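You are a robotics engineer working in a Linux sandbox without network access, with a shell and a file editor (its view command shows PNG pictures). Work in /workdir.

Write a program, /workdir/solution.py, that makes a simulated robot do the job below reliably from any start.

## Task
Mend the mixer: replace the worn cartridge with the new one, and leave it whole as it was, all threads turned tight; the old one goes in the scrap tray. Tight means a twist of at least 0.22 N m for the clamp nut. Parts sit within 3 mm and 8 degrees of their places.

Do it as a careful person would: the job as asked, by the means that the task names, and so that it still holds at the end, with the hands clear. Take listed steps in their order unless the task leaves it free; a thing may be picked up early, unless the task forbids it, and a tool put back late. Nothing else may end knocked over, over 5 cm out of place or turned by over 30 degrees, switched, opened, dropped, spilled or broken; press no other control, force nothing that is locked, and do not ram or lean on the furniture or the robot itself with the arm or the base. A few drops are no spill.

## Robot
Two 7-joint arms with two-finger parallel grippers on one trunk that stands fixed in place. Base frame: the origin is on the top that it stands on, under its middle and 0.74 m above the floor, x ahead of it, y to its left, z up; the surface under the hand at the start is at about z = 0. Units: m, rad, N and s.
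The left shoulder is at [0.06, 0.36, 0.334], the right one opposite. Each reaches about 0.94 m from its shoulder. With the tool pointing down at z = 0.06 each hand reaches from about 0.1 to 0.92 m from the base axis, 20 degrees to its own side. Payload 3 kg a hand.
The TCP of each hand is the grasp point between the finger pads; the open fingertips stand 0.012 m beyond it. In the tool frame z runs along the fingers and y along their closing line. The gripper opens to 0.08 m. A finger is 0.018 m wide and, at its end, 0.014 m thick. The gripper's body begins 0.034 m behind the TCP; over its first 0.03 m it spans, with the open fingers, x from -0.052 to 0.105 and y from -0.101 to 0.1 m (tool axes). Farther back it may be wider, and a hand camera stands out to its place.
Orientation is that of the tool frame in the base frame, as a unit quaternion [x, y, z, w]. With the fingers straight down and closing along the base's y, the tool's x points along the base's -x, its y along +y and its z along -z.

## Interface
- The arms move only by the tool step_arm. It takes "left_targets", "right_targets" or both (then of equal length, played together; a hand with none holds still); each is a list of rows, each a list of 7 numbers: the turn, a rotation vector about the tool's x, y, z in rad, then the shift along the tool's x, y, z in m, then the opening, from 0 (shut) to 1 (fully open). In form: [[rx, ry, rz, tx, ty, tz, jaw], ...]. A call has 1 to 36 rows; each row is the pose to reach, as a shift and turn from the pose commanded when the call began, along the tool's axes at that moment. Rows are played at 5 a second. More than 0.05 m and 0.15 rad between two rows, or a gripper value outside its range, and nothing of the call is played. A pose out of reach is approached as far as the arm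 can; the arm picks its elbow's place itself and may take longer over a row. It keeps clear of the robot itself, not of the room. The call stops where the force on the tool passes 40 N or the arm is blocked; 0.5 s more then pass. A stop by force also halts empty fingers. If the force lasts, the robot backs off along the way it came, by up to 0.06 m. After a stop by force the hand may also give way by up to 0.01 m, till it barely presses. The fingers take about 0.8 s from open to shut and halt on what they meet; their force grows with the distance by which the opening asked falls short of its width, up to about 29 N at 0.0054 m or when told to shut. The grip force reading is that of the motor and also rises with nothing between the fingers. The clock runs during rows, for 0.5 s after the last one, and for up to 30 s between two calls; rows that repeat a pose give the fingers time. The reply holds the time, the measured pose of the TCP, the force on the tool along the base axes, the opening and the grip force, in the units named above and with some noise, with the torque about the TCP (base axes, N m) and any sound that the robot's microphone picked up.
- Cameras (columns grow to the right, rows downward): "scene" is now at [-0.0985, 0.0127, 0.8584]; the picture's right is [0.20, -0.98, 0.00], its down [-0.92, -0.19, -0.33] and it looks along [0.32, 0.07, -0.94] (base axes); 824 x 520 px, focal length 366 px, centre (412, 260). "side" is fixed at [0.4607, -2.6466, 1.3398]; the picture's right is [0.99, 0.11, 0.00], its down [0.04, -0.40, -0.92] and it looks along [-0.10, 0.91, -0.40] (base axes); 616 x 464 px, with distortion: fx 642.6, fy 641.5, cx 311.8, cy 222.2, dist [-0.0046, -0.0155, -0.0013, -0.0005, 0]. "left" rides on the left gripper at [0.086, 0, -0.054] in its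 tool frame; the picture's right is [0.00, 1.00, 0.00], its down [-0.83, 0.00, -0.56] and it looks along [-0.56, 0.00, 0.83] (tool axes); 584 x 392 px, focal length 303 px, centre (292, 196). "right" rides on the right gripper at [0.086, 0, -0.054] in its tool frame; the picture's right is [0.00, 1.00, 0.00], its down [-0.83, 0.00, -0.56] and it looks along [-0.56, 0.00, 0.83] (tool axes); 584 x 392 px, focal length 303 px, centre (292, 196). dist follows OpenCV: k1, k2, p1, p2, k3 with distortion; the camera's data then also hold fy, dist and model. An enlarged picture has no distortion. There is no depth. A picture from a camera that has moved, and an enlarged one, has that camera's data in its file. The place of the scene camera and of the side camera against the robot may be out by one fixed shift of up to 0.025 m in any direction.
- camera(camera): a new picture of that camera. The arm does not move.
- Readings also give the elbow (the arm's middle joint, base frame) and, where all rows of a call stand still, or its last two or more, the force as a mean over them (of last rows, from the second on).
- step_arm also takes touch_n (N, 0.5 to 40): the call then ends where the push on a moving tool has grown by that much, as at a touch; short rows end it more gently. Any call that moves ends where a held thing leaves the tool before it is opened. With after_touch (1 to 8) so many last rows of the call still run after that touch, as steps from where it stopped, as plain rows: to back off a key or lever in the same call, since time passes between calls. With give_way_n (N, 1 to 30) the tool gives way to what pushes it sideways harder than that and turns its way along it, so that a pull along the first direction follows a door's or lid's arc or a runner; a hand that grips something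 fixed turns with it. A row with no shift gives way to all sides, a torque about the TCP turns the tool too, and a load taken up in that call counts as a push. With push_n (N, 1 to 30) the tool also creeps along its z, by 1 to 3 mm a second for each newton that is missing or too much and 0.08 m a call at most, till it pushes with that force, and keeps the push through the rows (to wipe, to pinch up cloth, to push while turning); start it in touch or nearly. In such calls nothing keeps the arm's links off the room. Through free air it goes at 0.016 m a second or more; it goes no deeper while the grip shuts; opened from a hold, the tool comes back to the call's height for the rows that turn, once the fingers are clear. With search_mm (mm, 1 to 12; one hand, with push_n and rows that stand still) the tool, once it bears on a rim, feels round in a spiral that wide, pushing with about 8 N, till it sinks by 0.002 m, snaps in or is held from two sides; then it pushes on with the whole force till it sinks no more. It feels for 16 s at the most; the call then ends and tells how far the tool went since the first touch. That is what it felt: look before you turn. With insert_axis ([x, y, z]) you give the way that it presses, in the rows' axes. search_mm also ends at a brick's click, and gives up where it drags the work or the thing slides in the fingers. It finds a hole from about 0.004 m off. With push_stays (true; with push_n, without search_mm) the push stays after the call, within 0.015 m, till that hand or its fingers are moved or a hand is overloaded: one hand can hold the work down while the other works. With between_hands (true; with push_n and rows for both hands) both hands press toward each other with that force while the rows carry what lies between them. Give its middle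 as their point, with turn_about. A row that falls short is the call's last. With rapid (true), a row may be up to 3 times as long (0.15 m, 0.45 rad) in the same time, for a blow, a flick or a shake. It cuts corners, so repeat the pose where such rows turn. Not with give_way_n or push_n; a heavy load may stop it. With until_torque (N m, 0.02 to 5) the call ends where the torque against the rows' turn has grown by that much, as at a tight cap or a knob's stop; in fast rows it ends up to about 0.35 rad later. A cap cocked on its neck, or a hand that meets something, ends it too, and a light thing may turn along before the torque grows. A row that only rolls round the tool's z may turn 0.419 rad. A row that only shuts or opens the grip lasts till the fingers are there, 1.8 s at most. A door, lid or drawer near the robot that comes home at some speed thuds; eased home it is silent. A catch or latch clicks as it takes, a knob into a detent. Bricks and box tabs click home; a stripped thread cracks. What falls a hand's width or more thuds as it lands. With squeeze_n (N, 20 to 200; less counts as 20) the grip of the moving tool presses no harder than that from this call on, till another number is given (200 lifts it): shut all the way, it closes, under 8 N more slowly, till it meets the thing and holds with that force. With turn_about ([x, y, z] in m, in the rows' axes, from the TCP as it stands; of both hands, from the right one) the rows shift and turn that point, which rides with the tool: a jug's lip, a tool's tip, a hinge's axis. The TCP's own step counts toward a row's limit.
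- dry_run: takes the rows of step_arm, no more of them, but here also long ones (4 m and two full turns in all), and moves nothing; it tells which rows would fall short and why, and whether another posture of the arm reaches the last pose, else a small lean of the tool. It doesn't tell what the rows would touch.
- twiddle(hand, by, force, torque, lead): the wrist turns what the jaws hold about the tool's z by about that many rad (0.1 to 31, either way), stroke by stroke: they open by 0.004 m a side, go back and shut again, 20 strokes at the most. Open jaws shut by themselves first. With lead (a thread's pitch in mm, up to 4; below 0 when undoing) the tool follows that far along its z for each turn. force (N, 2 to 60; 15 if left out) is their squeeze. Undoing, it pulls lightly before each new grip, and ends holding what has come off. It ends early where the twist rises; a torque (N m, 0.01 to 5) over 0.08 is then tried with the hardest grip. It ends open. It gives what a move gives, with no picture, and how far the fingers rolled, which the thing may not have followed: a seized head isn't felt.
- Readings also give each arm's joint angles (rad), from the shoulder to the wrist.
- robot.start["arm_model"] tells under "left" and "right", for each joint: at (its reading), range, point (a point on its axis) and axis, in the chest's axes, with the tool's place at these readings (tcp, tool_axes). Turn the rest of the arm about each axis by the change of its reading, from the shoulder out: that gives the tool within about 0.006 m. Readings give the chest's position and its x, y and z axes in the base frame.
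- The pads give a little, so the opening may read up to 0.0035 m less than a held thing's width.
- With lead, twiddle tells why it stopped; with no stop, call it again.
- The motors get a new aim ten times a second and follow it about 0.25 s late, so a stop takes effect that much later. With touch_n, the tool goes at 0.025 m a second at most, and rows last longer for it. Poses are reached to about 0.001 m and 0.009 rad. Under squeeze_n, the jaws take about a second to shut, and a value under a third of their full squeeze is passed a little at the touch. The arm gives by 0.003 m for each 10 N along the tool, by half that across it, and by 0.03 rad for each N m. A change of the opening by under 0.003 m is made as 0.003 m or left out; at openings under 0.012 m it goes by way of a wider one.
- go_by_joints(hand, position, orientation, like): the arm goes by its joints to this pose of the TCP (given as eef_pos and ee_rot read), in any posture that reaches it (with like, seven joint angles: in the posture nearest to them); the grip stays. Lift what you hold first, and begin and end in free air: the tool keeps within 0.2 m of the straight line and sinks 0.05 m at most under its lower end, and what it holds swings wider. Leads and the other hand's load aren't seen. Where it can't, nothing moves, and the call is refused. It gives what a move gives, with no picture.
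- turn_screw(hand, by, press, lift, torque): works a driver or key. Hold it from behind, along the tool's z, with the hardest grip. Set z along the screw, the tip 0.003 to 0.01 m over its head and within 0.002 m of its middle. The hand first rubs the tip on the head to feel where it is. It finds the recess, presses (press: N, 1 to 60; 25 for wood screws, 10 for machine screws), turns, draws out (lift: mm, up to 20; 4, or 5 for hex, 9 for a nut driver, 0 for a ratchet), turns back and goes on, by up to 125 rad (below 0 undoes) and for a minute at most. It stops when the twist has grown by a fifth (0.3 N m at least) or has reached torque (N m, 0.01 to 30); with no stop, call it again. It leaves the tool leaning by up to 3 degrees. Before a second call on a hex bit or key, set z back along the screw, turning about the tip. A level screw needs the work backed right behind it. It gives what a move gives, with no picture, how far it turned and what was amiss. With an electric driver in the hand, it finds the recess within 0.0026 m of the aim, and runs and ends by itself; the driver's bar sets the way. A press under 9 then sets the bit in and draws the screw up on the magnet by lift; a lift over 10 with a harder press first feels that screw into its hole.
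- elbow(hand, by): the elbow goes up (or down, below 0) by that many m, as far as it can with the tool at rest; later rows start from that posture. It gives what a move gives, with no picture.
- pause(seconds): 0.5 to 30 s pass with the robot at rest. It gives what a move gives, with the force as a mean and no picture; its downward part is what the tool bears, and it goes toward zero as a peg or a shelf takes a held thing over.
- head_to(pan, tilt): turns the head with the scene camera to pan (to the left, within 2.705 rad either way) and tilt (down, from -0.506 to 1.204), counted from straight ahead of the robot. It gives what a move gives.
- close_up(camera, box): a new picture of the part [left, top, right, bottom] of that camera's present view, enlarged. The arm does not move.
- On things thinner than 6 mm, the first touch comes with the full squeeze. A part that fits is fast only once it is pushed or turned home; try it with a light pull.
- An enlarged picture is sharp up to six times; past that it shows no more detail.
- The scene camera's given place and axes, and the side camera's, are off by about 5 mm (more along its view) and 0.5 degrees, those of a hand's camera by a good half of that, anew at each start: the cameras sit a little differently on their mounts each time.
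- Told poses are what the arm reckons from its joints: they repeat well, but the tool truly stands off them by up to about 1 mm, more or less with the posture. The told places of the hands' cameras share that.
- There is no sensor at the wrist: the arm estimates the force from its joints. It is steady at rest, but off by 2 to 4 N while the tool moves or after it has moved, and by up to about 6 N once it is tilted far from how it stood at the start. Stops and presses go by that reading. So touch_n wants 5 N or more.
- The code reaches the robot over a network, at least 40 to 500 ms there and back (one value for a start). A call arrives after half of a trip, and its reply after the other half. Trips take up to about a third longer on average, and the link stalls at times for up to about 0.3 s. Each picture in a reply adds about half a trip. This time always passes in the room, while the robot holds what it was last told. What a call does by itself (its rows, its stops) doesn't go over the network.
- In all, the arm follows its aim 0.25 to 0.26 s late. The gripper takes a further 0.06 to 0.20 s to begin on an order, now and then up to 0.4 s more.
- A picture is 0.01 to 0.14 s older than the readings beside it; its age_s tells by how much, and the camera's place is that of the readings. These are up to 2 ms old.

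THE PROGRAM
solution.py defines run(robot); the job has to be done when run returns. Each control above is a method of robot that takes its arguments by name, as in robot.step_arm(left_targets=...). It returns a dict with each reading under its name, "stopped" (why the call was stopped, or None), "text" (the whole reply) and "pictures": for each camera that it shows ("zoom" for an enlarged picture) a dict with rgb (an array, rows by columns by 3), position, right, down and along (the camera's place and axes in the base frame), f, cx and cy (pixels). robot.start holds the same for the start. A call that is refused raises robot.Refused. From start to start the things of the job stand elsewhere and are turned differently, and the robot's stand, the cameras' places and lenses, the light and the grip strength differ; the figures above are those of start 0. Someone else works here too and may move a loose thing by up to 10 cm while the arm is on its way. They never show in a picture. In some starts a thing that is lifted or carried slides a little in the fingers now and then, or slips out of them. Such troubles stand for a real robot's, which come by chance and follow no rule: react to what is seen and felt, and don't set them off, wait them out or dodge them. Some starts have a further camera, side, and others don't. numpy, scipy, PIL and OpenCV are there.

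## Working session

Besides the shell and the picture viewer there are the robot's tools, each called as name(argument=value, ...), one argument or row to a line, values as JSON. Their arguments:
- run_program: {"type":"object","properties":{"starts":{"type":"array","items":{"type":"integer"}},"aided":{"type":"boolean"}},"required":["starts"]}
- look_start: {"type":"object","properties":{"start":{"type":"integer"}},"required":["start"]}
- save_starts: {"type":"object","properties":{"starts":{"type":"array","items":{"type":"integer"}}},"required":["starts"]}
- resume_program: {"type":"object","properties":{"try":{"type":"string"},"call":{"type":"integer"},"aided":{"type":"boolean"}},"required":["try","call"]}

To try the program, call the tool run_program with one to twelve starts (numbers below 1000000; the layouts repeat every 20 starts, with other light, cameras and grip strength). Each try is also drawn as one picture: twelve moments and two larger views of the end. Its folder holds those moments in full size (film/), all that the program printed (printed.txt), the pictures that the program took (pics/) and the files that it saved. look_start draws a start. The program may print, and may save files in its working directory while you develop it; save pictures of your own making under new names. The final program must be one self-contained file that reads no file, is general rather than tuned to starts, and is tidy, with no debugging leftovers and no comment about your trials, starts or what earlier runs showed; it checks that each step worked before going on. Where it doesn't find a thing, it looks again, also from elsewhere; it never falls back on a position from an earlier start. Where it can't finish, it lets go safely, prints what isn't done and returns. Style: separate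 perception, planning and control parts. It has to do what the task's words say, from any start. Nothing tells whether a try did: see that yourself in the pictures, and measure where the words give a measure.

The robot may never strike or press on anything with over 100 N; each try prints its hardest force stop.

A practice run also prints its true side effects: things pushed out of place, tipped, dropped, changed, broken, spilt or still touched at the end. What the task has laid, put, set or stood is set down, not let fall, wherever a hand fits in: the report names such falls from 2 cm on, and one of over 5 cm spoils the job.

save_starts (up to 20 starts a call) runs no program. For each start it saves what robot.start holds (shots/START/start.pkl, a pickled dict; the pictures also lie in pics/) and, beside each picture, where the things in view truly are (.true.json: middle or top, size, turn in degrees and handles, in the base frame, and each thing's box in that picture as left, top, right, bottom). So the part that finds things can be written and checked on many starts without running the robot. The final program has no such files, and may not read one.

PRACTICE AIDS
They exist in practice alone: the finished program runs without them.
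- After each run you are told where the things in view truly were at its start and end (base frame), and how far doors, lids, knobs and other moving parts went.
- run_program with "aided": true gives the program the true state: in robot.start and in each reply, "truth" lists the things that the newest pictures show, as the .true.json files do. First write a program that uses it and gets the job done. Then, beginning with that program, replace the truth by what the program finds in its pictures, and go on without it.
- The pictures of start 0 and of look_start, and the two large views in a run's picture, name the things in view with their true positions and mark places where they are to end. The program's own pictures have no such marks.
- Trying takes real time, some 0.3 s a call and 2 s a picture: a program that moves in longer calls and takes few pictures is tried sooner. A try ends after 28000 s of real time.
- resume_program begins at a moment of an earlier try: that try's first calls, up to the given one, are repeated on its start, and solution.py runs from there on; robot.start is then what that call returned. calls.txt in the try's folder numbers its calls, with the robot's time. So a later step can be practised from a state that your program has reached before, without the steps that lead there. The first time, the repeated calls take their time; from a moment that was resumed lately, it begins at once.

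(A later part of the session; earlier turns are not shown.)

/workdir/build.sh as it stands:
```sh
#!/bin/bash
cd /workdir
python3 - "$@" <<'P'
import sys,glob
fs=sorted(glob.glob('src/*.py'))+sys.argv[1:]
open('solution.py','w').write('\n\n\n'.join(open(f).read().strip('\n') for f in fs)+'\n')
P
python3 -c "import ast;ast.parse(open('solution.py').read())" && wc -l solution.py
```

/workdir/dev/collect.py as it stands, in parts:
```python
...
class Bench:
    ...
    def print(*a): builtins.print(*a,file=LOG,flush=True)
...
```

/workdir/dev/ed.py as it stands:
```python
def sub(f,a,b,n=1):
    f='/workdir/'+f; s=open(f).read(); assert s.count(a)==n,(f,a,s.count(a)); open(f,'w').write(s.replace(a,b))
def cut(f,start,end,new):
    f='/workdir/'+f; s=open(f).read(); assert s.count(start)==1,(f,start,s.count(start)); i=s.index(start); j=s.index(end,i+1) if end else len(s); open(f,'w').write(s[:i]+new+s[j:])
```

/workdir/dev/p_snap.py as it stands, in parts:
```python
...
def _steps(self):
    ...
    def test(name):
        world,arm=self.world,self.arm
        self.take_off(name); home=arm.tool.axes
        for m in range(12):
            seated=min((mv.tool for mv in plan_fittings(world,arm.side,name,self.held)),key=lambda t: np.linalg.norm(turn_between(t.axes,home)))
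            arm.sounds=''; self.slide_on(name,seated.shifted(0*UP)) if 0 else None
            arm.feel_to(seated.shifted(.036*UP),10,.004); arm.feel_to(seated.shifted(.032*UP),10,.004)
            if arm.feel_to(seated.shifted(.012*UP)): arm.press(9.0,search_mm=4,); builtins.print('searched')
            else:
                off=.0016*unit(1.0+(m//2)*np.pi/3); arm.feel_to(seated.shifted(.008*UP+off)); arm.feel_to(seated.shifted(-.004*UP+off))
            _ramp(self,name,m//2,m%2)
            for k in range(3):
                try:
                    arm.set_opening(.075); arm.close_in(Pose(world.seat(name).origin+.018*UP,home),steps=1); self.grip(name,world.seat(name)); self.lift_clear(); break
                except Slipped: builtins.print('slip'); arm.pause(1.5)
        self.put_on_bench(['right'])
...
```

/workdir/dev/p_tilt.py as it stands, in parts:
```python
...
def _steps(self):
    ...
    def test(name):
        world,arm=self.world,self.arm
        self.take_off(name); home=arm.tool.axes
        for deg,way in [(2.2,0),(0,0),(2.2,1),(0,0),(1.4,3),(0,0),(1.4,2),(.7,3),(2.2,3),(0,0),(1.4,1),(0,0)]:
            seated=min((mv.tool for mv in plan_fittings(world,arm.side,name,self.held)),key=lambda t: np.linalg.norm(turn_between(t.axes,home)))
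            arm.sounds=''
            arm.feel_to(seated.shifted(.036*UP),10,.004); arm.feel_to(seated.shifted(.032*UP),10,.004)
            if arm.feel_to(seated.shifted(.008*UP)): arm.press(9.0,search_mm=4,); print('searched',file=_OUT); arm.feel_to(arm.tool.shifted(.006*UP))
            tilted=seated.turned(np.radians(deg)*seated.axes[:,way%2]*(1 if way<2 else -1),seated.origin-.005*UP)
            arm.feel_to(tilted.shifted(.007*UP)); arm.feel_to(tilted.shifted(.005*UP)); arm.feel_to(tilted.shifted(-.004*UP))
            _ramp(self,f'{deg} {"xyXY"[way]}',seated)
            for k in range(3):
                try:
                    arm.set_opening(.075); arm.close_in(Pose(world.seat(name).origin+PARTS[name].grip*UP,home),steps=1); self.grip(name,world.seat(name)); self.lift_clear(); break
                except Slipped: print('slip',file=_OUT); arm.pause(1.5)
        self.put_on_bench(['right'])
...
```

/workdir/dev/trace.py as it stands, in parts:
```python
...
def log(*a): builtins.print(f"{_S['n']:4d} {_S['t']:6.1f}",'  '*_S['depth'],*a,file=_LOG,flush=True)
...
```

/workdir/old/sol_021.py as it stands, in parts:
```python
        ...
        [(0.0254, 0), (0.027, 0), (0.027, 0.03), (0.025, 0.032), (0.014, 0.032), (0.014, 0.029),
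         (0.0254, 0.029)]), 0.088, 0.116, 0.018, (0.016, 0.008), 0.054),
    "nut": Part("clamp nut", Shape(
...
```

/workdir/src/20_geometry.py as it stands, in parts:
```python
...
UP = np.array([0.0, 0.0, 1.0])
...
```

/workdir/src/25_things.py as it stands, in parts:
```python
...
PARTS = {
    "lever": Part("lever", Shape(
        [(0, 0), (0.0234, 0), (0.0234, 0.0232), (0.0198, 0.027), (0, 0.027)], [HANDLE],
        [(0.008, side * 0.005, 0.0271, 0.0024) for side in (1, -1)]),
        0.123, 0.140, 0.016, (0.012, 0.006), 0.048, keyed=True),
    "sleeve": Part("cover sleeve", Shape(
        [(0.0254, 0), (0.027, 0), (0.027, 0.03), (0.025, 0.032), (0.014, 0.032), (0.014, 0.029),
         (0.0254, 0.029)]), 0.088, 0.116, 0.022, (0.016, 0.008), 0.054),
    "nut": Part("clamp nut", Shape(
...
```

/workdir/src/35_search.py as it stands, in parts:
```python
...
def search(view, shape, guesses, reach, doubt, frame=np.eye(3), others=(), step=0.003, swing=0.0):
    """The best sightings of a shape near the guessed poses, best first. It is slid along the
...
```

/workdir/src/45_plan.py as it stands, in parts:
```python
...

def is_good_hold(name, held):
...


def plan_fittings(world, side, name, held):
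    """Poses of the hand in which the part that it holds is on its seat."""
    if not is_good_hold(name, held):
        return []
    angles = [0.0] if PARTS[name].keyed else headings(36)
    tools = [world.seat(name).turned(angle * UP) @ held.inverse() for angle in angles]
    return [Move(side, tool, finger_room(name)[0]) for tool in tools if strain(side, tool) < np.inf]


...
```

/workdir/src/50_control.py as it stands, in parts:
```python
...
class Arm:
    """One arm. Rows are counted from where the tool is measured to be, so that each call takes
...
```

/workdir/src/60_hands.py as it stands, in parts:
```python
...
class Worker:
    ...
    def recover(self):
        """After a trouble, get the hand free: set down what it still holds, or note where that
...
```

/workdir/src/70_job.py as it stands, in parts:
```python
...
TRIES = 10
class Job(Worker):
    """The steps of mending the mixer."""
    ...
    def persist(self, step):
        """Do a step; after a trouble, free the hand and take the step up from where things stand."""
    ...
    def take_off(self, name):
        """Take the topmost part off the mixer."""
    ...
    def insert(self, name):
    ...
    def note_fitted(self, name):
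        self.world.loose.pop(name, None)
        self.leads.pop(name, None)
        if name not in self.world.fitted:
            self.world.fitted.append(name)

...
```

```bash
cd /workdir && for d in runs/042*; do echo "## $d"; cat $d/probe.txt; done
```

```text
## runs/042_start96
2.2 x SNAP || T [282.2   1.  108. ] [-1.7  1.8] 17:1.1 26:2.3 true -90.0 0 [0.282, 0.0, 0.104]
0 x SNAP || T [281.3  -0.4 107.1] [ 0.1 -0.3] 17:1.2 true -89.0 0 [0.282, 0.0, 0.104]
2.2 y SNAP || T [282.5   0.5 108.3] [1.3 1.8] 17:1.9 true -89.0 0 [0.282, 0.0, 0.104]
0 x SNAP || T [282.7   0.7 107.1] [-0.5  0.1] 17:1.2 true -89.0 0 [0.282, 0.0, 0.104]
slip
1.4 Y SNAP || T [282.3   0.6 106.9] [-1.4 -1. ] 17:0.8 26:1.3 true -87.0 0 [0.282, 0.0, 0.104]
0 x none || T [282.9   0.9 106.1] [-0.3  0.2] 17:0.2 26:0.2 || T [282.7   0.1 106.2] [-0.7 -0.4] 17:0.3 26:0.3 || T [282.6   0.3 106.2] [-0.5 -0. ] 17:0.3 26:0.5 true -86.0 0 [0.282, 0.0, 0.105]
1.4 X none || T [282.   -0.  106.4] [ 0.4 -1.2] 17:0.4 26:0.5 || T [281.6  -0.8 106.4] [ 0.  -1.1] 17:0.3 26:0.4 || T [281.6  -0.7 106.2] [-0.1 -0.1] 17:0.2 26:0.2 true -86.0 0 [0.282, 0.0, 0.105]
0.7 Y none || T [282.3  -0.  106. ] [-0.5 -0.5] 17:0.1 26:0.2 || T [281.9  -0.5 106.1] [-0.6 -0.9] 17:0.2 26:0.3 || T [282.1  -0.3 106.1] [-0.1  0.2] 17:0.3 26:0.3 true -85.0 0 [0.282, 0.0, 0.105]
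2.2 Y none || T [281.    0.1 106.3] [-1.8 -1.1] 17:0.5 26:0.6 || T [281.4  -0.6 106.5] [-1.8 -1.2] 17:0.5 26:0.6 || T [281.3  -0.6 106.1] [-0.2 -0.1] 17:0.2 26:0.2 true -84.0 0 [0.282, 0.0, 0.105]
0 x none || T [282.4   0.8 106. ] [-0.3 -0.3] 17:0.0 26:0.1 || T [282.6  -0.1 106.2] [-0.4 -0.6] 17:0.3 26:0.3 || T [282.6   0.  106.1] [-0.2 -0.4] 17:0.2 26:0.2 true -84.0 0 [0.282, 0.0, 0.105]
1.4 y none || T [282.3   0.3 106.5] [1.  0.5] 17:0.5 26:0.8 || T [281.7  -0.6 105.9] [0.9 0.1] 17:0.3 26:0.3 || T [281.5  -0.6 105.8] [ 0.3 -0.1] 17:0.1 26:0.2 true -83.0 1 [0.282, 0.0, 0.105]
0 x none || T [281.2   0.3 106.1] [-0.8 -0.1] 17:0.2 26:0.3 || T [281.4  -0.4 106.1] [-0.8 -0.1] 17:0.3 26:0.3 || T [281.4  -0.4 106. ] [-0.7 -0.5] 17:0.2 26:0.2 true -83.0 0 [0.282, 0.0, 0.105]
## runs/042_start97
2.2 x SNAP || T [281.7 150.7 107.9] [-1.1  2. ] 17:1.2 26:2.1 true -90.0 0 [0.282, 0.15, 0.104]
0 x none || T [281.2 150.  105.8] [-0.1 -0.1] 17:0.1 26:0.2 || T [281.3 149.3 106.1] [-0.  -0.6] 17:0.3 26:0.4 || T [281.4 149.3 106. ] [ 0.5 -0.1] 17:0.3 26:0.3 true -89.0 0 [0.282, 0.15, 0.105]
2.2 y none || T [281.9 149.8 106.5] [1.8 1.4] 17:0.5 26:0.7 || T [281.1 148.9 106.2] [1.4 0.6] 17:0.4 26:0.5 || T [280.7 148.6 106.2] [ 0.2 -0.3] 17:0.4 26:0.5 true -90.0 1 [0.282, 0.15, 0.105]
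0 x none || T [281.  149.8 106. ] [-0.   0.1] 17:0.2 26:0.2 || T [280.7 148.9 106. ] [-0. -0.] 17:0.1 26:0.2 || T [280.7 148.7 106.1] [0.2 0.2] 17:0.2 26:0.3 true -90.0 1 [0.282, 0.15, 0.105]
1.4 Y none || T [281.4 150.  106.3] [-1.3 -0.6] 17:0.4 26:0.5 || T [281.4 149.1 106. ] [-1.2 -0.8] 17:0.3 26:0.4 || T [281.5 149.3 105.9] [0.1 0.7] 17:0.2 26:0.3 true -91.0 0 [0.282, 0.15, 0.105]
0 x none || T [281.4 149.5 105.9] [-0.1  0.1] 17:0.1 26:0.2 || T [281.  148.9 106.1] [-0.5 -0.4] 17:0.4 26:0.4 || T [281.  149.  106.1] [0.1 0.1] 17:0.3 26:0.4 true -91.0 0 [0.282, 0.15, 0.105]
1.4 X none || T [282.  150.1 106.2] [ 0.8 -1.3] 17:0.4 26:0.5 || T [281.5 149.2 106.4] [ 0.6 -0.9] 17:0.4 26:0.5 || T [281.4 149.4 106.2] [0.2 0.4] 17:0.2 26:0.3 true -91.0 0 [0.282, 0.15, 0.105]
0.7 Y none || T [281.6 149.9 106.2] [-0.9 -0.7] 17:0.4 26:0.4 || T [281.4 149.2 106.1] [-0.8 -0.9] 17:0.4 26:0.5 || T [281.5 149.3 105.9] [-0.  -0.3] 17:0.3 26:0.3 true -91.0 0 [0.282, 0.15, 0.105]
2.2 Y none || T [280.8 149.2 106.4] [-1.5 -1.5] 17:0.6 26:0.7 || T [280.7 148.8 106.6] [-1.4 -1.7] 17:0.7 26:0.8 || T [280.8 148.9 106. ] [0.2 0.1] 17:0.1 26:0.2 true -91.0 0 [0.282, 0.15, 0.105]
0 x none || T [281.3 149.8 105.7] [ 0.  -0.4] 17:0.1 26:0.2 || T [281.1 148.8 106.3] [-0.3 -0.6] 17:0.5 26:0.6 || T [281.2 148.8 106.2] [ 0.4 -0.1] 17:0.4 26:0.5 true -91.0 0 [0.282, 0.15, 0.105]
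1.4 y none || T [282.  150.3 106.2] [1.2 0.9] 17:0.4 26:0.5 || T [281.5 149.1 105.9] [0.6 0.1] 17:0.2 26:0.3 || T [281.8 149.2 105.8] [-0.1 -0.1] 17:0.1 26:0.2 true -92.0 1 [0.282, 0.15, 0.105]
0 x none || T [281.4 149.9 106. ] [ 0.5 -0.2] 17:0.1 26:0.2 || T [281.1 148.8 105.9] [ 0.1 -0.1] 17:0.3 26:0.4 || T [281.3 148.9 105.7] [0.2 0.1] 17:-0.1 26:-0.1 true -92.0 1 [0.282, 0.15, 0.105]
```

```bash
cd /workdir && cd dev && cat > t_tmp.py <<'EOF'
from ed import *
sub('src/25_things.py','0.088, 0.116, 0.018, (0.016, 0.008), 0.054)','0.088, 0.116, 0.022, (0.016, 0.008), 0.054)')
cut('src/45_plan.py','def is_good_hold(name, held):','def plan_fittings','''def is_good_hold(name, held):
    """Whether a part stands along the fingers, deep enough between them to be fitted, but not so
    deep that the palm would come down on the cartridge's stem."""
    return held.axes[2, 2] < -0.995 and -0.003 < held.origin[2] - PARTS[name].grip < 0.009


''')
sub('dev/p_tilt.py','origin+.018*UP,home','origin+PARTS[name].grip*UP,home')
EOF
python3 t_tmp.py; cd ..; ./build.sh dev/trace.py dev/p_tilt.py; grep -n "\.grip\b" src/*.py | cut -c1-150
python3 - <<'EOF'
import glob,re
for f in sorted(glob.glob('runs/040*/log.txt')+glob.glob('runs/039*/log.txt')+glob.glob('runs/038*/log.txt')):
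    cur=None
    for l in open(f):
        m=re.search(r'> (\w+) ?(\w*)',l)
        if m and m[1] in('insert','fit','recover','finish'):
            if cur and len(cur)>2: print(*cur)
            cur=[f.split('/')[1].replace('_start','/')] if m[1]=='insert' and m[2]=='lever' else None
        if cur is None: continue
        m=re.search(r'check_hold lever \[(.*?)\]',l)
        if m: h=float(m[1].split()[2]); cur.append('h%.1f'%h)
        m=re.search(r"\. step_arm \{(.*?)\}(.*?)\[([-\d. ]+)\] \[(.*?)\]",l)
        if m:
            z=float(m[3].split()[2]); k=re.findall(r'[\d.]+',m[1])[0]
            cur.append(('s' if 'search' in m[1] else 'T' if 'touch' in m[1] else 'p')+k.split('.')[0]+':%.1f'%(z-h)+('*' if 'snap' in l else ''))
EOF
```

```text
2503 solution.py
src/45_plan.py:73:    return [pose @ Pose(PARTS[name].grip * UP, tool_axes(angle)) for angle in headings(36)]
src/45_plan.py:93:    return held.axes[2, 2] < -0.995 and -0.003 < held.origin[2] - PARTS[name].grip < 0.009
src/45_plan.py:271:    held = Pose(PARTS["old"].grip * UP, tool_axes(0.0))
src/60_hands.py:311:                self.grip(name, seen)
src/70_job.py:78:            self.grip(name, self.world.seat(name))
src/70_job.py:90:        place = self.world.seat("nut").origin + (THREAD + part.grip) * UP
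src/70_job.py:107:                return self.note_held("nut", Pose.level(arm.tool.origin - part.grip * UP))
038/60 h16.5 T7:123.5 p17:123.3 p24:122.7*
038/63 h15.5 T7:123.4 p17:123.2 p24:122.1*
038/65 h15.9 T7:137.5 h16.4 s9:123.8 T7:123.8 p17:123.5 p24:122.4*
038/68 h16.5 T7:123.7 p17:123.1 p24:122.1*
038/70 h14.6 T7:136.7 h15.4 s9:123.6 T7:123.5 p17:123.0 p24:121.9*
039/80 h16.3 T7:123.9 p17:123.8 p24:123.0*
039/81 h15.9 T10:151.1 T7:150.8 h15.9 s9:150.1 T7:150.1 h15.9 s9:147.9 T7:147.9 h28.3 s9:133.9 T7:133.8 h28.3 s9:132.9
039/81 h15.4 T7:136.3 h15.3 s9:123.8 T7:123.8 p17:123.6 p24:122.7*
039/82 h16.8 T7:123.2 p17:122.9 p24:122.2*
039/83 h15.9 T7:123.3 p17:123.1 p24:122.1*
039/84 h16.3 T7:123.4 p17:123.1 p24:123.0 p30:122.2*
039/85 h16.4 T7:123.6 p17:123.4 p24:122.4*
039/86 h16.2 T7:123.7 p17:123.4 p24:122.6*
039/87 h16.9 T7:136.9 h17.2 s9:123.5 T7:123.5 p17:123.3 p24:123.1 p30:122.2*
039/88 h16.4 T7:123.7 p17:123.5 p24:122.5*
039/89 h16.7 T7:123.7 p17:123.4 p24:122.2*
039/90 h15.7 T7:123.8 p17:123.6 p24:122.6*
039/91 h15.4 T7:123.9 p17:123.5 p24:122.6*
040/100 h15.4 T7:124.1 p17:123.9 p24:122.7* p30:122.6
040/101 h16.8 T7:123.3 p17:123.0 p24:122.3* p30:122.2
040/107 h15.7 T7:123.0 p17:122.9 p24:122.0* p30:122.0
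040/111 h16.7 T7:123.6 p17:123.4 p24:122.2* p30:122.2
040/92 h16.2 T7:123.9 p17:123.6 p24:122.6* p30:122.6
040/93 h16.4 T7:123.6 p17:123.4 p24:122.5* p30:122.4
040/94 h15.9 T7:124.1 p17:123.9 p24:122.9* p30:122.9
040/95 h17.1 T7:123.6 p17:123.2 p24:121.8* p30:121.8
040/96 h16.0 T7:123.2 p17:122.9 p24:122.2* p30:122.1
040/97 h15.8 T7:124.0 p17:123.6 p24:122.6* p30:122.6
040/98 h16.4 T7:123.6 p17:123.2 p24:122.1* p30:122.1
040/99 h16.5 T7:123.7 p17:123.1 p24:122.5* p30:122.5
```

run_program(
  starts=[97,96],
  aided=true,
)

```text
start 97: the program ran to its end; ended at 151 s after 79 calls; force stops 0; side effects: mx dome is still touched; picture: runs/043_start97/film.png
truly, at the start (base frame, m): new cartridge middle [0.348, 0.272, 0.036], turned 10.0 degrees; cover sleeve middle [0.282, 0.15, 0.104], turned -90.0 degrees; mixer lever middle [0.252, 0.15, 0.139], turned -90.0 degrees; scrap tray top [0.218, -0.137, 0.004], turned -66.0 degrees; mixer leaflet middle [0.511, 0.029, 0.133], turned -82.0 degrees
truly, at the end (base frame, m): new cartridge middle [0.348, 0.272, 0.036], turned 10.0 degrees; clamp nut middle [0.282, 0.15, 0.103], turned -90.0 degrees; cover sleeve middle [0.426, -0.467, 0.376], turned -148.0 degrees; mixer lever middle [0.269, -0.003, 0.016], turned -85.0 degrees; worn cartridge middle [0.28, 0.15, 0.104], turned -90.0 degrees; scrap tray top [0.218, -0.137, 0.004], turned -66.0 degrees
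Stopped: the right hand met something on its way in. Not done: s
cpu 14 calls 79

start 96: the program ran to its end; ended at 420 s after 267 calls; force stops 1, the hardest at 44 N; side effects: mx dome is still touched; picture: runs/043_start96/film.png
truly, at the start (base frame, m): new cartridge middle [0.075, -0.075, 0.036], turned 115.0 degrees; cover sleeve middle [0.282, 0.0, 0.104], turned -90.0 degrees; mixer lever middle [0.252, 0.0, 0.139], turned -90.0 degrees; scrap tray top [0.385, -0.144, 0.004], turned -105.0 degrees; mixer leaflet middle [0.614, 0.008, 0.133], turned -80.0 degrees
truly, at the end (base frame, m): new cartridge middle [0.075, -0.075, 0.036], turned 115.0 degrees; clamp nut middle [0.282, 0.0, 0.103], turned -90.0 degrees; cover sleeve middle [0.424, -0.466, 0.373], turned -136.0 degrees; mixer lever middle [0.39, 0.057, 0.016], turned -85.0 degrees; worn cartridge middle [0.28, 0.0, 0.104], turned -90.0 degrees; scrap tray top [0.385, -0.144, 0.004], turned -105.0 degrees
Stopped: the right hand was stopped: stopped in row 2 (right hand): the force on the tool passed its limit at 44 N (the readings are from after the stop); the commanded pose is now the measured one. Not done: s
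cpu 17 calls 267
```

```bash
cd /workdir && for d in runs/043*; do echo "## $d"; cut -c1-150 $d/probe.txt; done
```

```text
## runs/043_start96
2.2 x SNAP || T [282.2   1.  112. ] [-0.8  2.2] 17:2.4 true -90.0 0 [0.282, 0.0, 0.104]
0 x SNAP || T [282.1   0.7 110.6] [ 0.  -0.1] 17:0.3 26:1.3 true -90.0 0 [0.282, 0.0, 0.104]
2.2 y SNAP || T [282.5   0.3 112.4] [1.5 1.4] 17:1.9 true -90.0 0 [0.282, 0.0, 0.104]
0 x SNAP || T [281.6   0.3 110.7] [-0.3  0.4] 17:0.1 26:1.2 true -90.0 0 [0.282, 0.0, 0.104]
1.4 Y SNAP || T [281.9   0.1 111.7] [-1.2 -0.6] 17:0.6 26:1.5 true -90.0 0 [0.282, 0.0, 0.104]
0 x SNAP || T [282.3   0.5 111.2] [-0.1  0.2] 17:0.4 26:1.2 true -89.0 0 [0.282, 0.0, 0.104]
1.4 X SNAP || T [282.7   0.3 111.3] [ 0.3 -1.2] 17:1.1 26:2.2 true -89.0 0 [0.282, 0.0, 0.104]
0.7 Y SNAP || T [282.1   0.4 111.7] [-0.4 -0.2] 17:0.3 26:1.4 true -88.0 0 [0.282, 0.0, 0.104]
2.2 Y SNAP || T [282.    0.1 111.9] [-1.7 -0.6] 17:2.0 true -88.0 0 [0.282, 0.0, 0.104]
0 x SNAP || T [282.4   0.4 110.6] [0.1 0.1] 17:0.2 26:1.2 true -88.0 0 [0.282, 0.0, 0.104]
1.4 y SNAP || T [283.3   0.6 111.8] [1.1 0.7] 17:0.7 26:1.5 true -88.0 0 [0.282, 0.0, 0.104]
0 x SNAP || T [282.3   0.2 111.1] [ 0.  -0.1] 17:0.1 26:1.1 true -88.0 0 [0.282, 0.0, 0.104]
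## runs/043_start97
2.2 x SNAP || T [281.8 150.7 111.6] [-1.4  1.3] 17:1.6 true -91.0 0 [0.282, 0.15, 0.104]
```

```bash
cd /workdir; for d in runs/043*; do echo "## $d"; grep -v dry_run $d/log.txt | tail -14 | cut -c1-240; done
```

```text
## runs/043_start96
 246  381.6  . step_arm {'push_n': 17}  [283.    0.7 111. ] [-1.6, -0.8, 16.3] q 0.76 0.1 0.25
 247  383.2  . step_arm {'push_n': 26}  heard: snap [282.5   0.4 110. ] [0.4, 0.0, 23.9] q 0.76 0.1 0.25
 251  387.0  . step_arm {'touch_n': 14.0} stopped in row 2 (right hand): the force on the tool passed its limit at 44 N (the readings are from after the [287.3  -8.1 109.9] [-0.1, 2.0, -2.2] q 0.74 0.09 0.25
 251  387.0  > recover
 253  392.5    . step_arm {'touch_n': 35.0}  heard: pop [287.1  -7.4 123.2] [1.8, -2.4, -3.1] q 0.74 0.05 0.26
 255  394.6    = find_in_hand m0.07(0.07,0.76,0.92) NOT SEEN
 255  394.6    = check_hold sleeve [ 0.6  0.1 22.5] lean 0.0 o 0.0754 at[285.3  -6.4 154.1] tilt 0 ERR[ 5.3 -8.4 -0.9] (true tilt 1)
 255  394.6    > put_on_bench
 257  399.1      = go right [280.6 160.3  22.6] twist,pitch,roll [22. -0.  0.] q 0.87 0.44 0.30
 258  399.1      = find_in_hand m0.04(0.05,0.71,0.99) NOT SEEN
 258  399.1      = check_hold sleeve [ 0.6  0.1 22.5] lean 0.0 o 0.0754 at[280.6 160.   79.7] tilt 0 ERR[ 7.6 -7.  -0.3] (true tilt 0)
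 259  399.1      = is_bare True
 261  406.6      . step_arm {'touch_n': 7.0} TOUCH [280.2 161.1  21.9] [-0.3, 1.6, 2.1] q 0.92 0.62 0.22
 264  409.9      = find_again sleeve m0.00(0.01,0.17,1.00) None
## runs/043_start97
  58  111.5  . step_arm {'touch_n': 7.0} TOUCH [281.8 150.7 111.6] [-2.2, -3.1, 0.0] q 0.9 0.39 0.26
  59  113.2  . step_arm {'push_n': 17}  heard: snap [282.1 149.8 110. ] [1.0, -1.3, 15.2] q 0.88 0.39 0.27
  63  117.2  . step_arm {'touch_n': 14.0} TOUCH [288.3 142.3 109.5] [2.1, -8.0, 2.0] q 0.85 0.38 0.28
  63  117.2  > recover
  65  122.8    . step_arm {'touch_n': 35.0}  heard: pop [287.6 143.  123.4] [3.0, -3.6, -1.9] q 0.85 0.35 0.29
  67  124.8    = find_in_hand m0.06(0.06,0.95,0.80) NOT SEEN
  67  124.8    = check_hold sleeve [-0.1 -0.  22.3] lean 0.5 o 0.0752 at[287.2 143.9 154.4] tilt 1 ERR[ 6.2 -8.1 -0.6] (true tilt 1)
  67  124.8    > put_on_bench
  69  129.6      = go right [ 99.9 139.8  22.5] twist,pitch,roll [25. -0.  0.] q 1.02 0.31 0.44
  70  129.6      = find_in_hand m0.25(0.27,0.74,0.60) NOT SEEN
  70  129.6      = check_hold sleeve [-0.1 -0.  22.3] lean 0.5 o 0.0752 at[ 99.4 139.8  79.6] tilt 0 ERR[ 9.4 -5.2 -0.4] (true tilt 1)
  71  129.6      = is_bare True
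  73  137.2      . step_arm {'touch_n': 7.0} TOUCH [ 99.7 139.9  21.5] [-2.0, -1.4, 0.8] q 1.13 0.53 0.3
  76  140.5      = find_again sleeve m0.00(0.02,0.00,1.00) None
```

View /workdir/runs/043_start97/film.png

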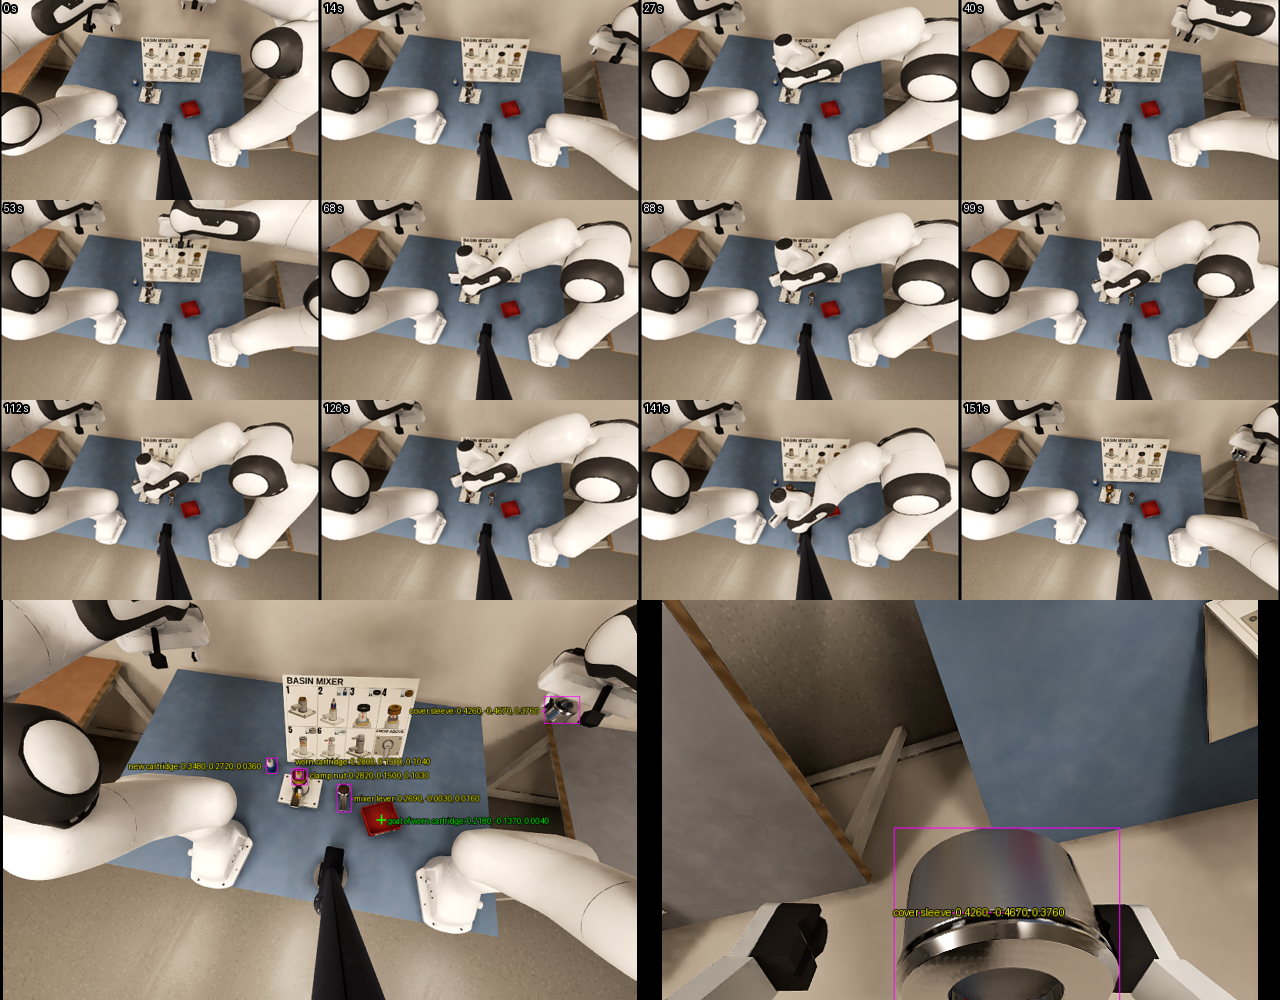

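```bash
cd /workdir && for d in runs/043*; do echo "## $d"; grep -E "check_hold sleeve" $d/log.txt | awk '{for(i=1;i<=NF;i++) if($i=="o") printf "%s:%s ",$1,$(i+1)}'; echo; done; echo; grep -h "check_hold sleeve" runs/04[012]*/log.txt | awk '{for(i=1;i<=NF;i++) if($i=="o") print $(i+1)}' | sort | uniq -c | tr '\n' ';'; echo; ls runs/043_start97/pics | tail -12; sed -n 50,70p runs/043_start97/calls.txt; cat dev/mont.py
```

```text
## runs/043_start96
55:0.0548 71:0.0548 88:0.0548 104:0.0548 121:0.0548 138:0.0548 155:0.0548 172:0.0548 189:0.0546 205:0.0548 222:0.0546 239:0.0546 255:0.0754 258:0.0754 
## runs/043_start97
52:0.0545 67:0.0752 70:0.0752 

      2 0.0533;      2 0.0536;      5 0.0538;      5 0.054;      8 0.0541;      4 0.0542;      2 0.0544;     18 0.0545;     18 0.0546;     11 0.0547;     29 0.0548;      2 0.0549;     14 0.055;      2 0.0551;
067_zoom.json
067_zoom.png
077_zoom.json
077_zoom.png
085_zoom.json
085_zoom.png
089_zoom.json
089_zoom.png
090_zoom.json
090_zoom.png
096_zoom.json
096_zoom.png
50 99.4 s step_arm
51 101.4 s step_arm
52 101.5 s close_up
53 104.0 s step_arm
54 105.1 s step_arm
55 108.1 s step_arm
56 109.0 s step_arm
57 109.8 s step_arm
58 111.5 s step_arm
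59 113.2 s step_arm
60 113.3 s close_up
61 114.4 s step_arm
62 115.9 s step_arm
63 117.2 s step_arm
64 119.3 s pause
65 122.8 s step_arm
66 124.8 s step_arm
67 124.9 s close_up
68 126.4 s dry_run
69 129.6 s step_arm
70 129.8 s close_up
import sys,glob
from PIL import Image, ImageDraw
def mont(files,out,cols=2,w=640,labels=None):
    ims=[Image.open(f).convert('RGB') if isinstance(f,str) else Image.fromarray(f) for f in files]
    ims=[i.resize((w,int(i.height*w/i.width)),Image.LANCZOS) for i in ims]
    h=max(i.height for i in ims); rows=(len(ims)+cols-1)//cols
    M=Image.new('RGB',(w*cols,h*rows))
    for k,i in enumerate(ims):
        t=labels[k] if labels else (files[k].split('/')[-1] if isinstance(files[k],str) else str(k))
        ImageDraw.Draw(i).text((3,3),t,fill=(255,255,0))
        M.paste(i,(k%cols*w,k//cols*h))
    M.save(out)
if __name__=='__main__':
    mont(sys.argv[4:],sys.argv[1],int(sys.argv[2]),int(sys.argv[3]))
```

```bash
cd /workdir && ls runs/043_start97/pics/*.png | tail -8; python3 dev/mont.py m.png 3 520 $(ls runs/043_start97/pics/*.png | tail -6)
```

```text
runs/043_start97/pics/048_zoom.png
runs/043_start97/pics/054_zoom.png
runs/043_start97/pics/067_zoom.png
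runs/043_start97/pics/077_zoom.png
runs/043_start97/pics/085_zoom.png
runs/043_start97/pics/089_zoom.png
runs/043_start97/pics/090_zoom.png
runs/043_start97/pics/096_zoom.png
```

View /workdir/m.png

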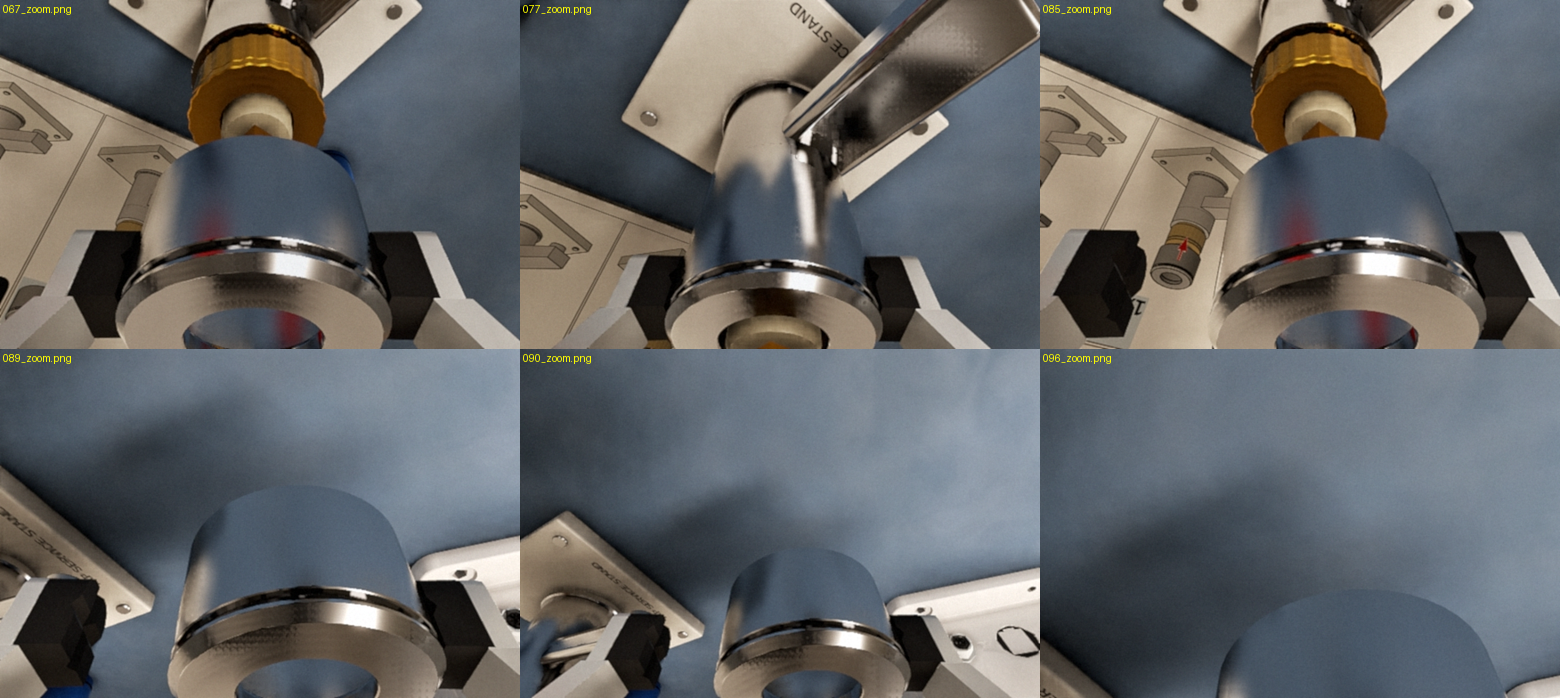

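```bash
cd /workdir && cat > dev/p_stick.py <<'EOF'
_OUT=open('probe.txt','w')
_so=Arm.set_opening
class Stuck(Exception): pass
def _so2(arm,opening,wait=0):
    before=arm.tool.origin.copy(); was=arm.opening
    _so(arm,opening,wait)
    if opening>was+.01 and np.linalg.norm((arm.tool.origin-before)[:2])>.005: raise Stuck()
Arm.set_opening=_so2
def _steps(self):
    yield 'b',self.get_bearings
    yield 'l',partial(self.set_aside,'lever')
    def test(name):
        world,arm=self.world,self.arm
        first=int(abs(arm.robot.start['left_eef_pos'][0])*1e4)
        for k in range(24):
            h=(.0195,.021,.0225)[(k+first)%3]; PARTS[name]=replace(PARTS[name],grip=h)
            try:
                self.take_off(name); hz=self.held.origin[2]; self.insert(name); self.note_fitted(name)
                print(h,'ok',round(hz*1000,1),file=_OUT,flush=True)
            except Stuck:
                print(h,'STUCK',round(hz*1000,1),file=_OUT,flush=True); return
            except Trouble as e:
                print(h,'trouble',e,file=_OUT,flush=True); self.recover(); self.persist(partial(self.fit,name))
    yield 's',partial(test,'sleeve')
Job.steps=_steps; TRIES=3
EOF
./build.sh dev/trace.py dev/p_stick.py
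```

```text
2489 solution.py
```

run_program(
  starts=[96,97,59,90,92,94,98,100],
  aided=true,
)

```text
start 96: the program ran to its end; ended at 945 s after 594 calls; force stops 0; side effects: none; picture: runs/044_start96/film.png
truly, at the start (base frame, m): new cartridge middle [0.075, -0.075, 0.036], turned 115.0 degrees; cover sleeve middle [0.282, 0.0, 0.104], turned -90.0 degrees; mixer lever middle [0.252, 0.0, 0.139], turned -90.0 degrees; scrap tray top [0.385, -0.144, 0.004], turned -105.0 degrees; mixer leaflet middle [0.614, 0.008, 0.133], turned -80.0 degrees
truly, at the end (base frame, m): new cartridge middle [0.075, -0.075, 0.036], turned 115.0 degrees; pressure ring middle [0.282, 0.0, 0.105], turned -90.0 degrees; clamp nut middle [0.282, 0.0, 0.103], turned -90.0 degrees; cover sleeve middle [0.282, 0.0, 0.104], turned -92.0 degrees; mixer lever middle [0.39, 0.057, 0.016], turned -86.0 degrees; worn cartridge middle [0.28, 0.0, 0.104], turned -90.0 degrees; scrap tray top [0.385, -0.144, 0.004], turned -105.0 degrees; scrap tray middle [0.385, -0.144, 0.014], turned -105.0 degrees; mixer leaflet middle [0.614, 0.008, 0.133], turned -80.0 degrees
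The mixer is whole again, and the worn cartridge is in the scrap tray.
cpu 60 calls 594

start 97: the program ran to its end; ended at 684 s after 431 calls; force stops 0; side effects: mx dome is still touched; picture: runs/044_start97/film.png
truly, at the start (base frame, m): new cartridge middle [0.348, 0.272, 0.036], turned 10.0 degrees; cover sleeve middle [0.282, 0.15, 0.104], turned -90.0 degrees; mixer lever middle [0.252, 0.15, 0.139], turned -90.0 degrees; scrap tray top [0.218, -0.137, 0.004], turned -66.0 degrees; mixer leaflet middle [0.511, 0.029, 0.133], turned -82.0 degrees
truly, at the end (base frame, m): new cartridge middle [0.348, 0.272, 0.036], turned 10.0 degrees; pressure ring middle [0.282, 0.15, 0.105], turned -90.0 degrees; clamp nut middle [0.282, 0.15, 0.103], turned -90.0 degrees; cover sleeve middle [0.282, 0.15, 0.104], turned -95.0 degrees; mixer lever middle [0.271, -0.003, 0.016], turned -85.0 degrees; worn cartridge middle [0.28, 0.15, 0.104], turned -90.0 degrees; scrap tray top [0.218, -0.137, 0.004], turned -66.0 degrees; mixer leaflet middle [0.511, 0.029, 0.133], turned -82.0 degrees; scrap tray middle [0.218, -0.137, 0.014], turned -66.0 degrees
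The mixer is whole again, and the worn cartridge is in the scrap tray.
cpu 21 calls 431

start 59: the program ran to its end; ended at 262 s after 144 calls; force stops 0; side effects: mx dome is still touched; picture: runs/044_start59/film.png
truly, at the start (base frame, m): new cartridge middle [0.156, -0.129, 0.036], turned -11.0 degrees; cover sleeve middle [0.282, 0.0, 0.104], turned -90.0 degrees; mixer lever middle [0.252, 0.0, 0.139], turned -90.0 degrees; scrap tray top [0.336, -0.219, 0.004], turned -77.0 degrees; mixer leaflet middle [0.559, 0.023, 0.133], turned -77.0 degrees; scrap tray middle [0.336, -0.219, 0.014], turned -77.0 degrees
truly, at the end (base frame, m): new cartridge middle [0.156, -0.129, 0.036], turned -11.0 degrees; pressure ring middle [0.282, 0.0, 0.105], turned -90.0 degrees; clamp nut middle [0.282, 0.0, 0.103], turned -90.0 degrees; cover sleeve middle [0.282, 0.0, 0.104], turned -89.0 degrees; mixer lever middle [0.25, 0.157, 0.016], turned -85.0 degrees; worn cartridge middle [0.28, 0.0, 0.104], turned -90.0 degrees; scrap tray middle [0.336, -0.219, 0.014], turned -77.0 degrees; mixer leaflet middle [0.559, 0.023, 0.133], turned -77.0 degrees
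The mixer is whole again, and the worn cartridge is in the scrap tray.
cpu 15 calls 144

start 90: the program ran to its end; ended at 909 s after 547 calls; force stops 0; side effects: none; picture: runs/044_start90/film.png
truly, at the start (base frame, m): new cartridge middle [0.406, 0.185, 0.036], turned 123.0 degrees; cover sleeve middle [0.282, 0.15, 0.104], turned -90.0 degrees; mixer lever middle [0.252, 0.15, 0.139], turned -90.0 degrees; scrap tray top [0.35, -0.005, 0.004], turned -55.0 degrees; mixer leaflet middle [0.565, 0.142, 0.133], turned -86.0 degrees
truly, at the end (base frame, m): new cartridge middle [0.406, 0.185, 0.036], turned 123.0 degrees; pressure ring middle [0.282, 0.15, 0.105], turned -90.0 degrees; clamp nut middle [0.282, 0.15, 0.103], turned -90.0 degrees; cover sleeve middle [0.282, 0.15, 0.104], turned -96.0 degrees; mixer lever middle [0.171, -0.003, 0.016], turned -85.0 degrees; worn cartridge middle [0.28, 0.15, 0.104], turned -90.0 degrees; scrap tray top [0.35, -0.005, 0.004], turned -55.0 degrees; scrap tray middle [0.35, -0.005, 0.014], turned -55.0 degrees; mixer leaflet middle [0.565, 0.142, 0.133], turned -86.0 degrees
The mixer is whole again, and the worn cartridge is in the scrap tray.
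cpu 23 calls 547

start 92: the program ran to its end; ended at 794 s after 530 calls; force stops 0; side effects: none; picture: runs/044_start92/film.png
truly, at the start (base frame, m): new cartridge middle [0.152, 0.129, 0.036], turned 9.0 degrees; cover sleeve middle [0.282, 0.1, 0.104], turned -90.0 degrees; mixer lever middle [0.252, 0.1, 0.139], turned -90.0 degrees; scrap tray top [0.192, -0.117, 0.004], turned -115.0 degrees; mixer leaflet middle [0.527, 0.047, 0.133], turned -100.0 degrees
truly, at the end (base frame, m): new cartridge middle [0.152, 0.129, 0.036], turned 9.0 degrees; clamp nut middle [0.282, 0.1, 0.103], turned -90.0 degrees; cover sleeve middle [0.282, 0.1, 0.104], turned -93.0 degrees; mixer lever middle [0.29, -0.043, 0.016], turned -86.0 degrees; worn cartridge middle [0.28, 0.1, 0.104], turned -90.0 degrees; scrap tray top [0.192, -0.117, 0.004], turned -115.0 degrees; mixer leaflet middle [0.527, 0.047, 0.133], turned -100.0 degrees; scrap tray middle [0.192, -0.117, 0.014], turned -115.0 degrees
The mixer is whole again, and the worn cartridge is in the scrap tray.
cpu 24 calls 530

start 94: the program ran to its end; ended at 721 s after 441 calls; force stops 0; side effects: mx dome is still touched; picture: runs/044_start94/film.png
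truly, at the start (base frame, m): new cartridge middle [0.262, 0.3, 0.036], turned 29.0 degrees; cover sleeve middle [0.282, 0.15, 0.104], turned -90.0 degrees; mixer lever middle [0.252, 0.15, 0.139], turned -90.0 degrees; scrap tray top [0.304, -0.017, 0.004], turned -74.0 degrees; mixer leaflet middle [0.628, 0.011, 0.133], turned -87.0 degrees
truly, at the end (base frame, m): new cartridge middle [0.262, 0.3, 0.036], turned 29.0 degrees; pressure ring middle [0.282, 0.15, 0.105], turned -90.0 degrees; clamp nut middle [0.282, 0.15, 0.103], turned -90.0 degrees; cover sleeve middle [0.282, 0.15, 0.104], turned -93.0 degrees; mixer lever middle [0.39, 0.098, 0.016], turned -85.0 degrees; worn cartridge middle [0.28, 0.15, 0.104], turned -90.0 degrees; scrap tray top [0.304, -0.017, 0.004], turned -74.0 degrees; scrap tray middle [0.304, -0.017, 0.014], turned -74.0 degrees; mixer leaflet middle [0.628, 0.011, 0.133], turned -87.0 degrees
The mixer is whole again, and the worn cartridge is in the scrap tray.
cpu 21 calls 441

start 98: the program ran to its end; ended at 893 s after 519 calls; force stops 0; side effects: none; picture: runs/044_start98/film.png
truly, at the start (base frame, m): new cartridge middle [0.107, 0.105, 0.036], turned 60.0 degrees; cover sleeve middle [0.282, 0.1, 0.104], turned -90.0 degrees; mixer lever middle [0.252, 0.1, 0.139], turned -90.0 degrees; scrap tray top [0.28, -0.114, 0.004], turned -110.0 degrees; mixer leaflet middle [0.52, 0.159, 0.133], turned -78.0 degrees
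truly, at the end (base frame, m): new cartridge middle [0.107, 0.105, 0.036], turned 60.0 degrees; pressure ring middle [0.282, 0.1, 0.105], turned -90.0 degrees; clamp nut middle [0.282, 0.1, 0.103], turned -90.0 degrees; cover sleeve middle [0.282, 0.1, 0.104], turned -94.0 degrees; mixer lever middle [0.351, -0.023, 0.016], turned -85.0 degrees; worn cartridge middle [0.28, 0.1, 0.104], turned -90.0 degrees; scrap tray top [0.28, -0.114, 0.004], turned -110.0 degrees; mixer leaflet middle [0.52, 0.159, 0.133], turned -78.0 degrees; scrap tray middle [0.28, -0.114, 0.014], turned -110.0 degrees
The mixer is whole again, and the worn cartridge is in the scrap tray.
cpu 24 calls 519

start 100: the program ran to its end; ended at 426 s after 248 calls; force stops 0; side effects: mx dome is still touched; picture: runs/044_start100/film.png
truly, at the start (base frame, m): new cartridge middle [0.147, 0.134, 0.036], turned 20.0 degrees; cover sleeve middle [0.282, 0.0, 0.104], turned -90.0 degrees; mixer lever middle [0.252, 0.0, 0.139], turned -90.0 degrees; scrap tray top [0.168, -0.143, 0.004], turned -115.0 degrees; mixer leaflet middle [0.551, -0.066, 0.133], turned -91.0 degrees
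truly, at the end (base frame, m): new cartridge middle [0.147, 0.134, 0.036], turned 20.0 degrees; pressure ring middle [0.282, 0.0, 0.105], turned -90.0 degrees; clamp nut middle [0.282, 0.0, 0.103], turned -90.0 degrees; cover sleeve middle [0.282, 0.0, 0.104], turned -91.0 degrees; mixer lever middle [0.25, 0.157, 0.016], turned -85.0 degrees; worn cartridge middle [0.28, 0.0, 0.104], turned -90.0 degrees; scrap tray top [0.168, -0.143, 0.004], turned -115.0 degrees; scrap tray middle [0.168, -0.143, 0.014], turned -115.0 degrees; mixer leaflet middle [0.551, -0.066, 0.133], turned -91.0 degrees
The mixer is whole again, and the worn cartridge is in the scrap tray.
cpu 18 calls 248
```

```bash
cd /workdir && cat runs/044*/probe.txt | cut -d' ' -f1,2 | sort | uniq -c; grep -v " ok " runs/044*/probe.txt | cut -c1-140; wc -l runs/044*/probe.txt | tr '\n' ' '
```

```text
     48 0.0195 ok
     49 0.021 ok
      1 0.021 trouble
      4 0.0225 STUCK
     47 0.0225 ok
      1 0.0225 trouble
runs/044_start100/probe.txt:0.0225 STUCK 22.6
runs/044_start59/probe.txt:0.0225 STUCK 22.8
runs/044_start94/probe.txt:0.0225 STUCK 22.9
runs/044_start96/probe.txt:0.0225 trouble a part slipped out of the right hand
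runs/044_start96/probe.txt:0.021 trouble a part slipped out of the right hand
runs/044_start97/probe.txt:0.0225 STUCK 22.2
  10 runs/044_start100/probe.txt    5 runs/044_start59/probe.txt   24 runs/044_start90/probe.txt   24 runs/044_start92/probe.txt   20 runs/044_start94/probe.txt   24 runs/044_start96/probe.txt   19 runs/044_start97/probe.txt   24 runs/044_start98/probe.txt  150 total 
```

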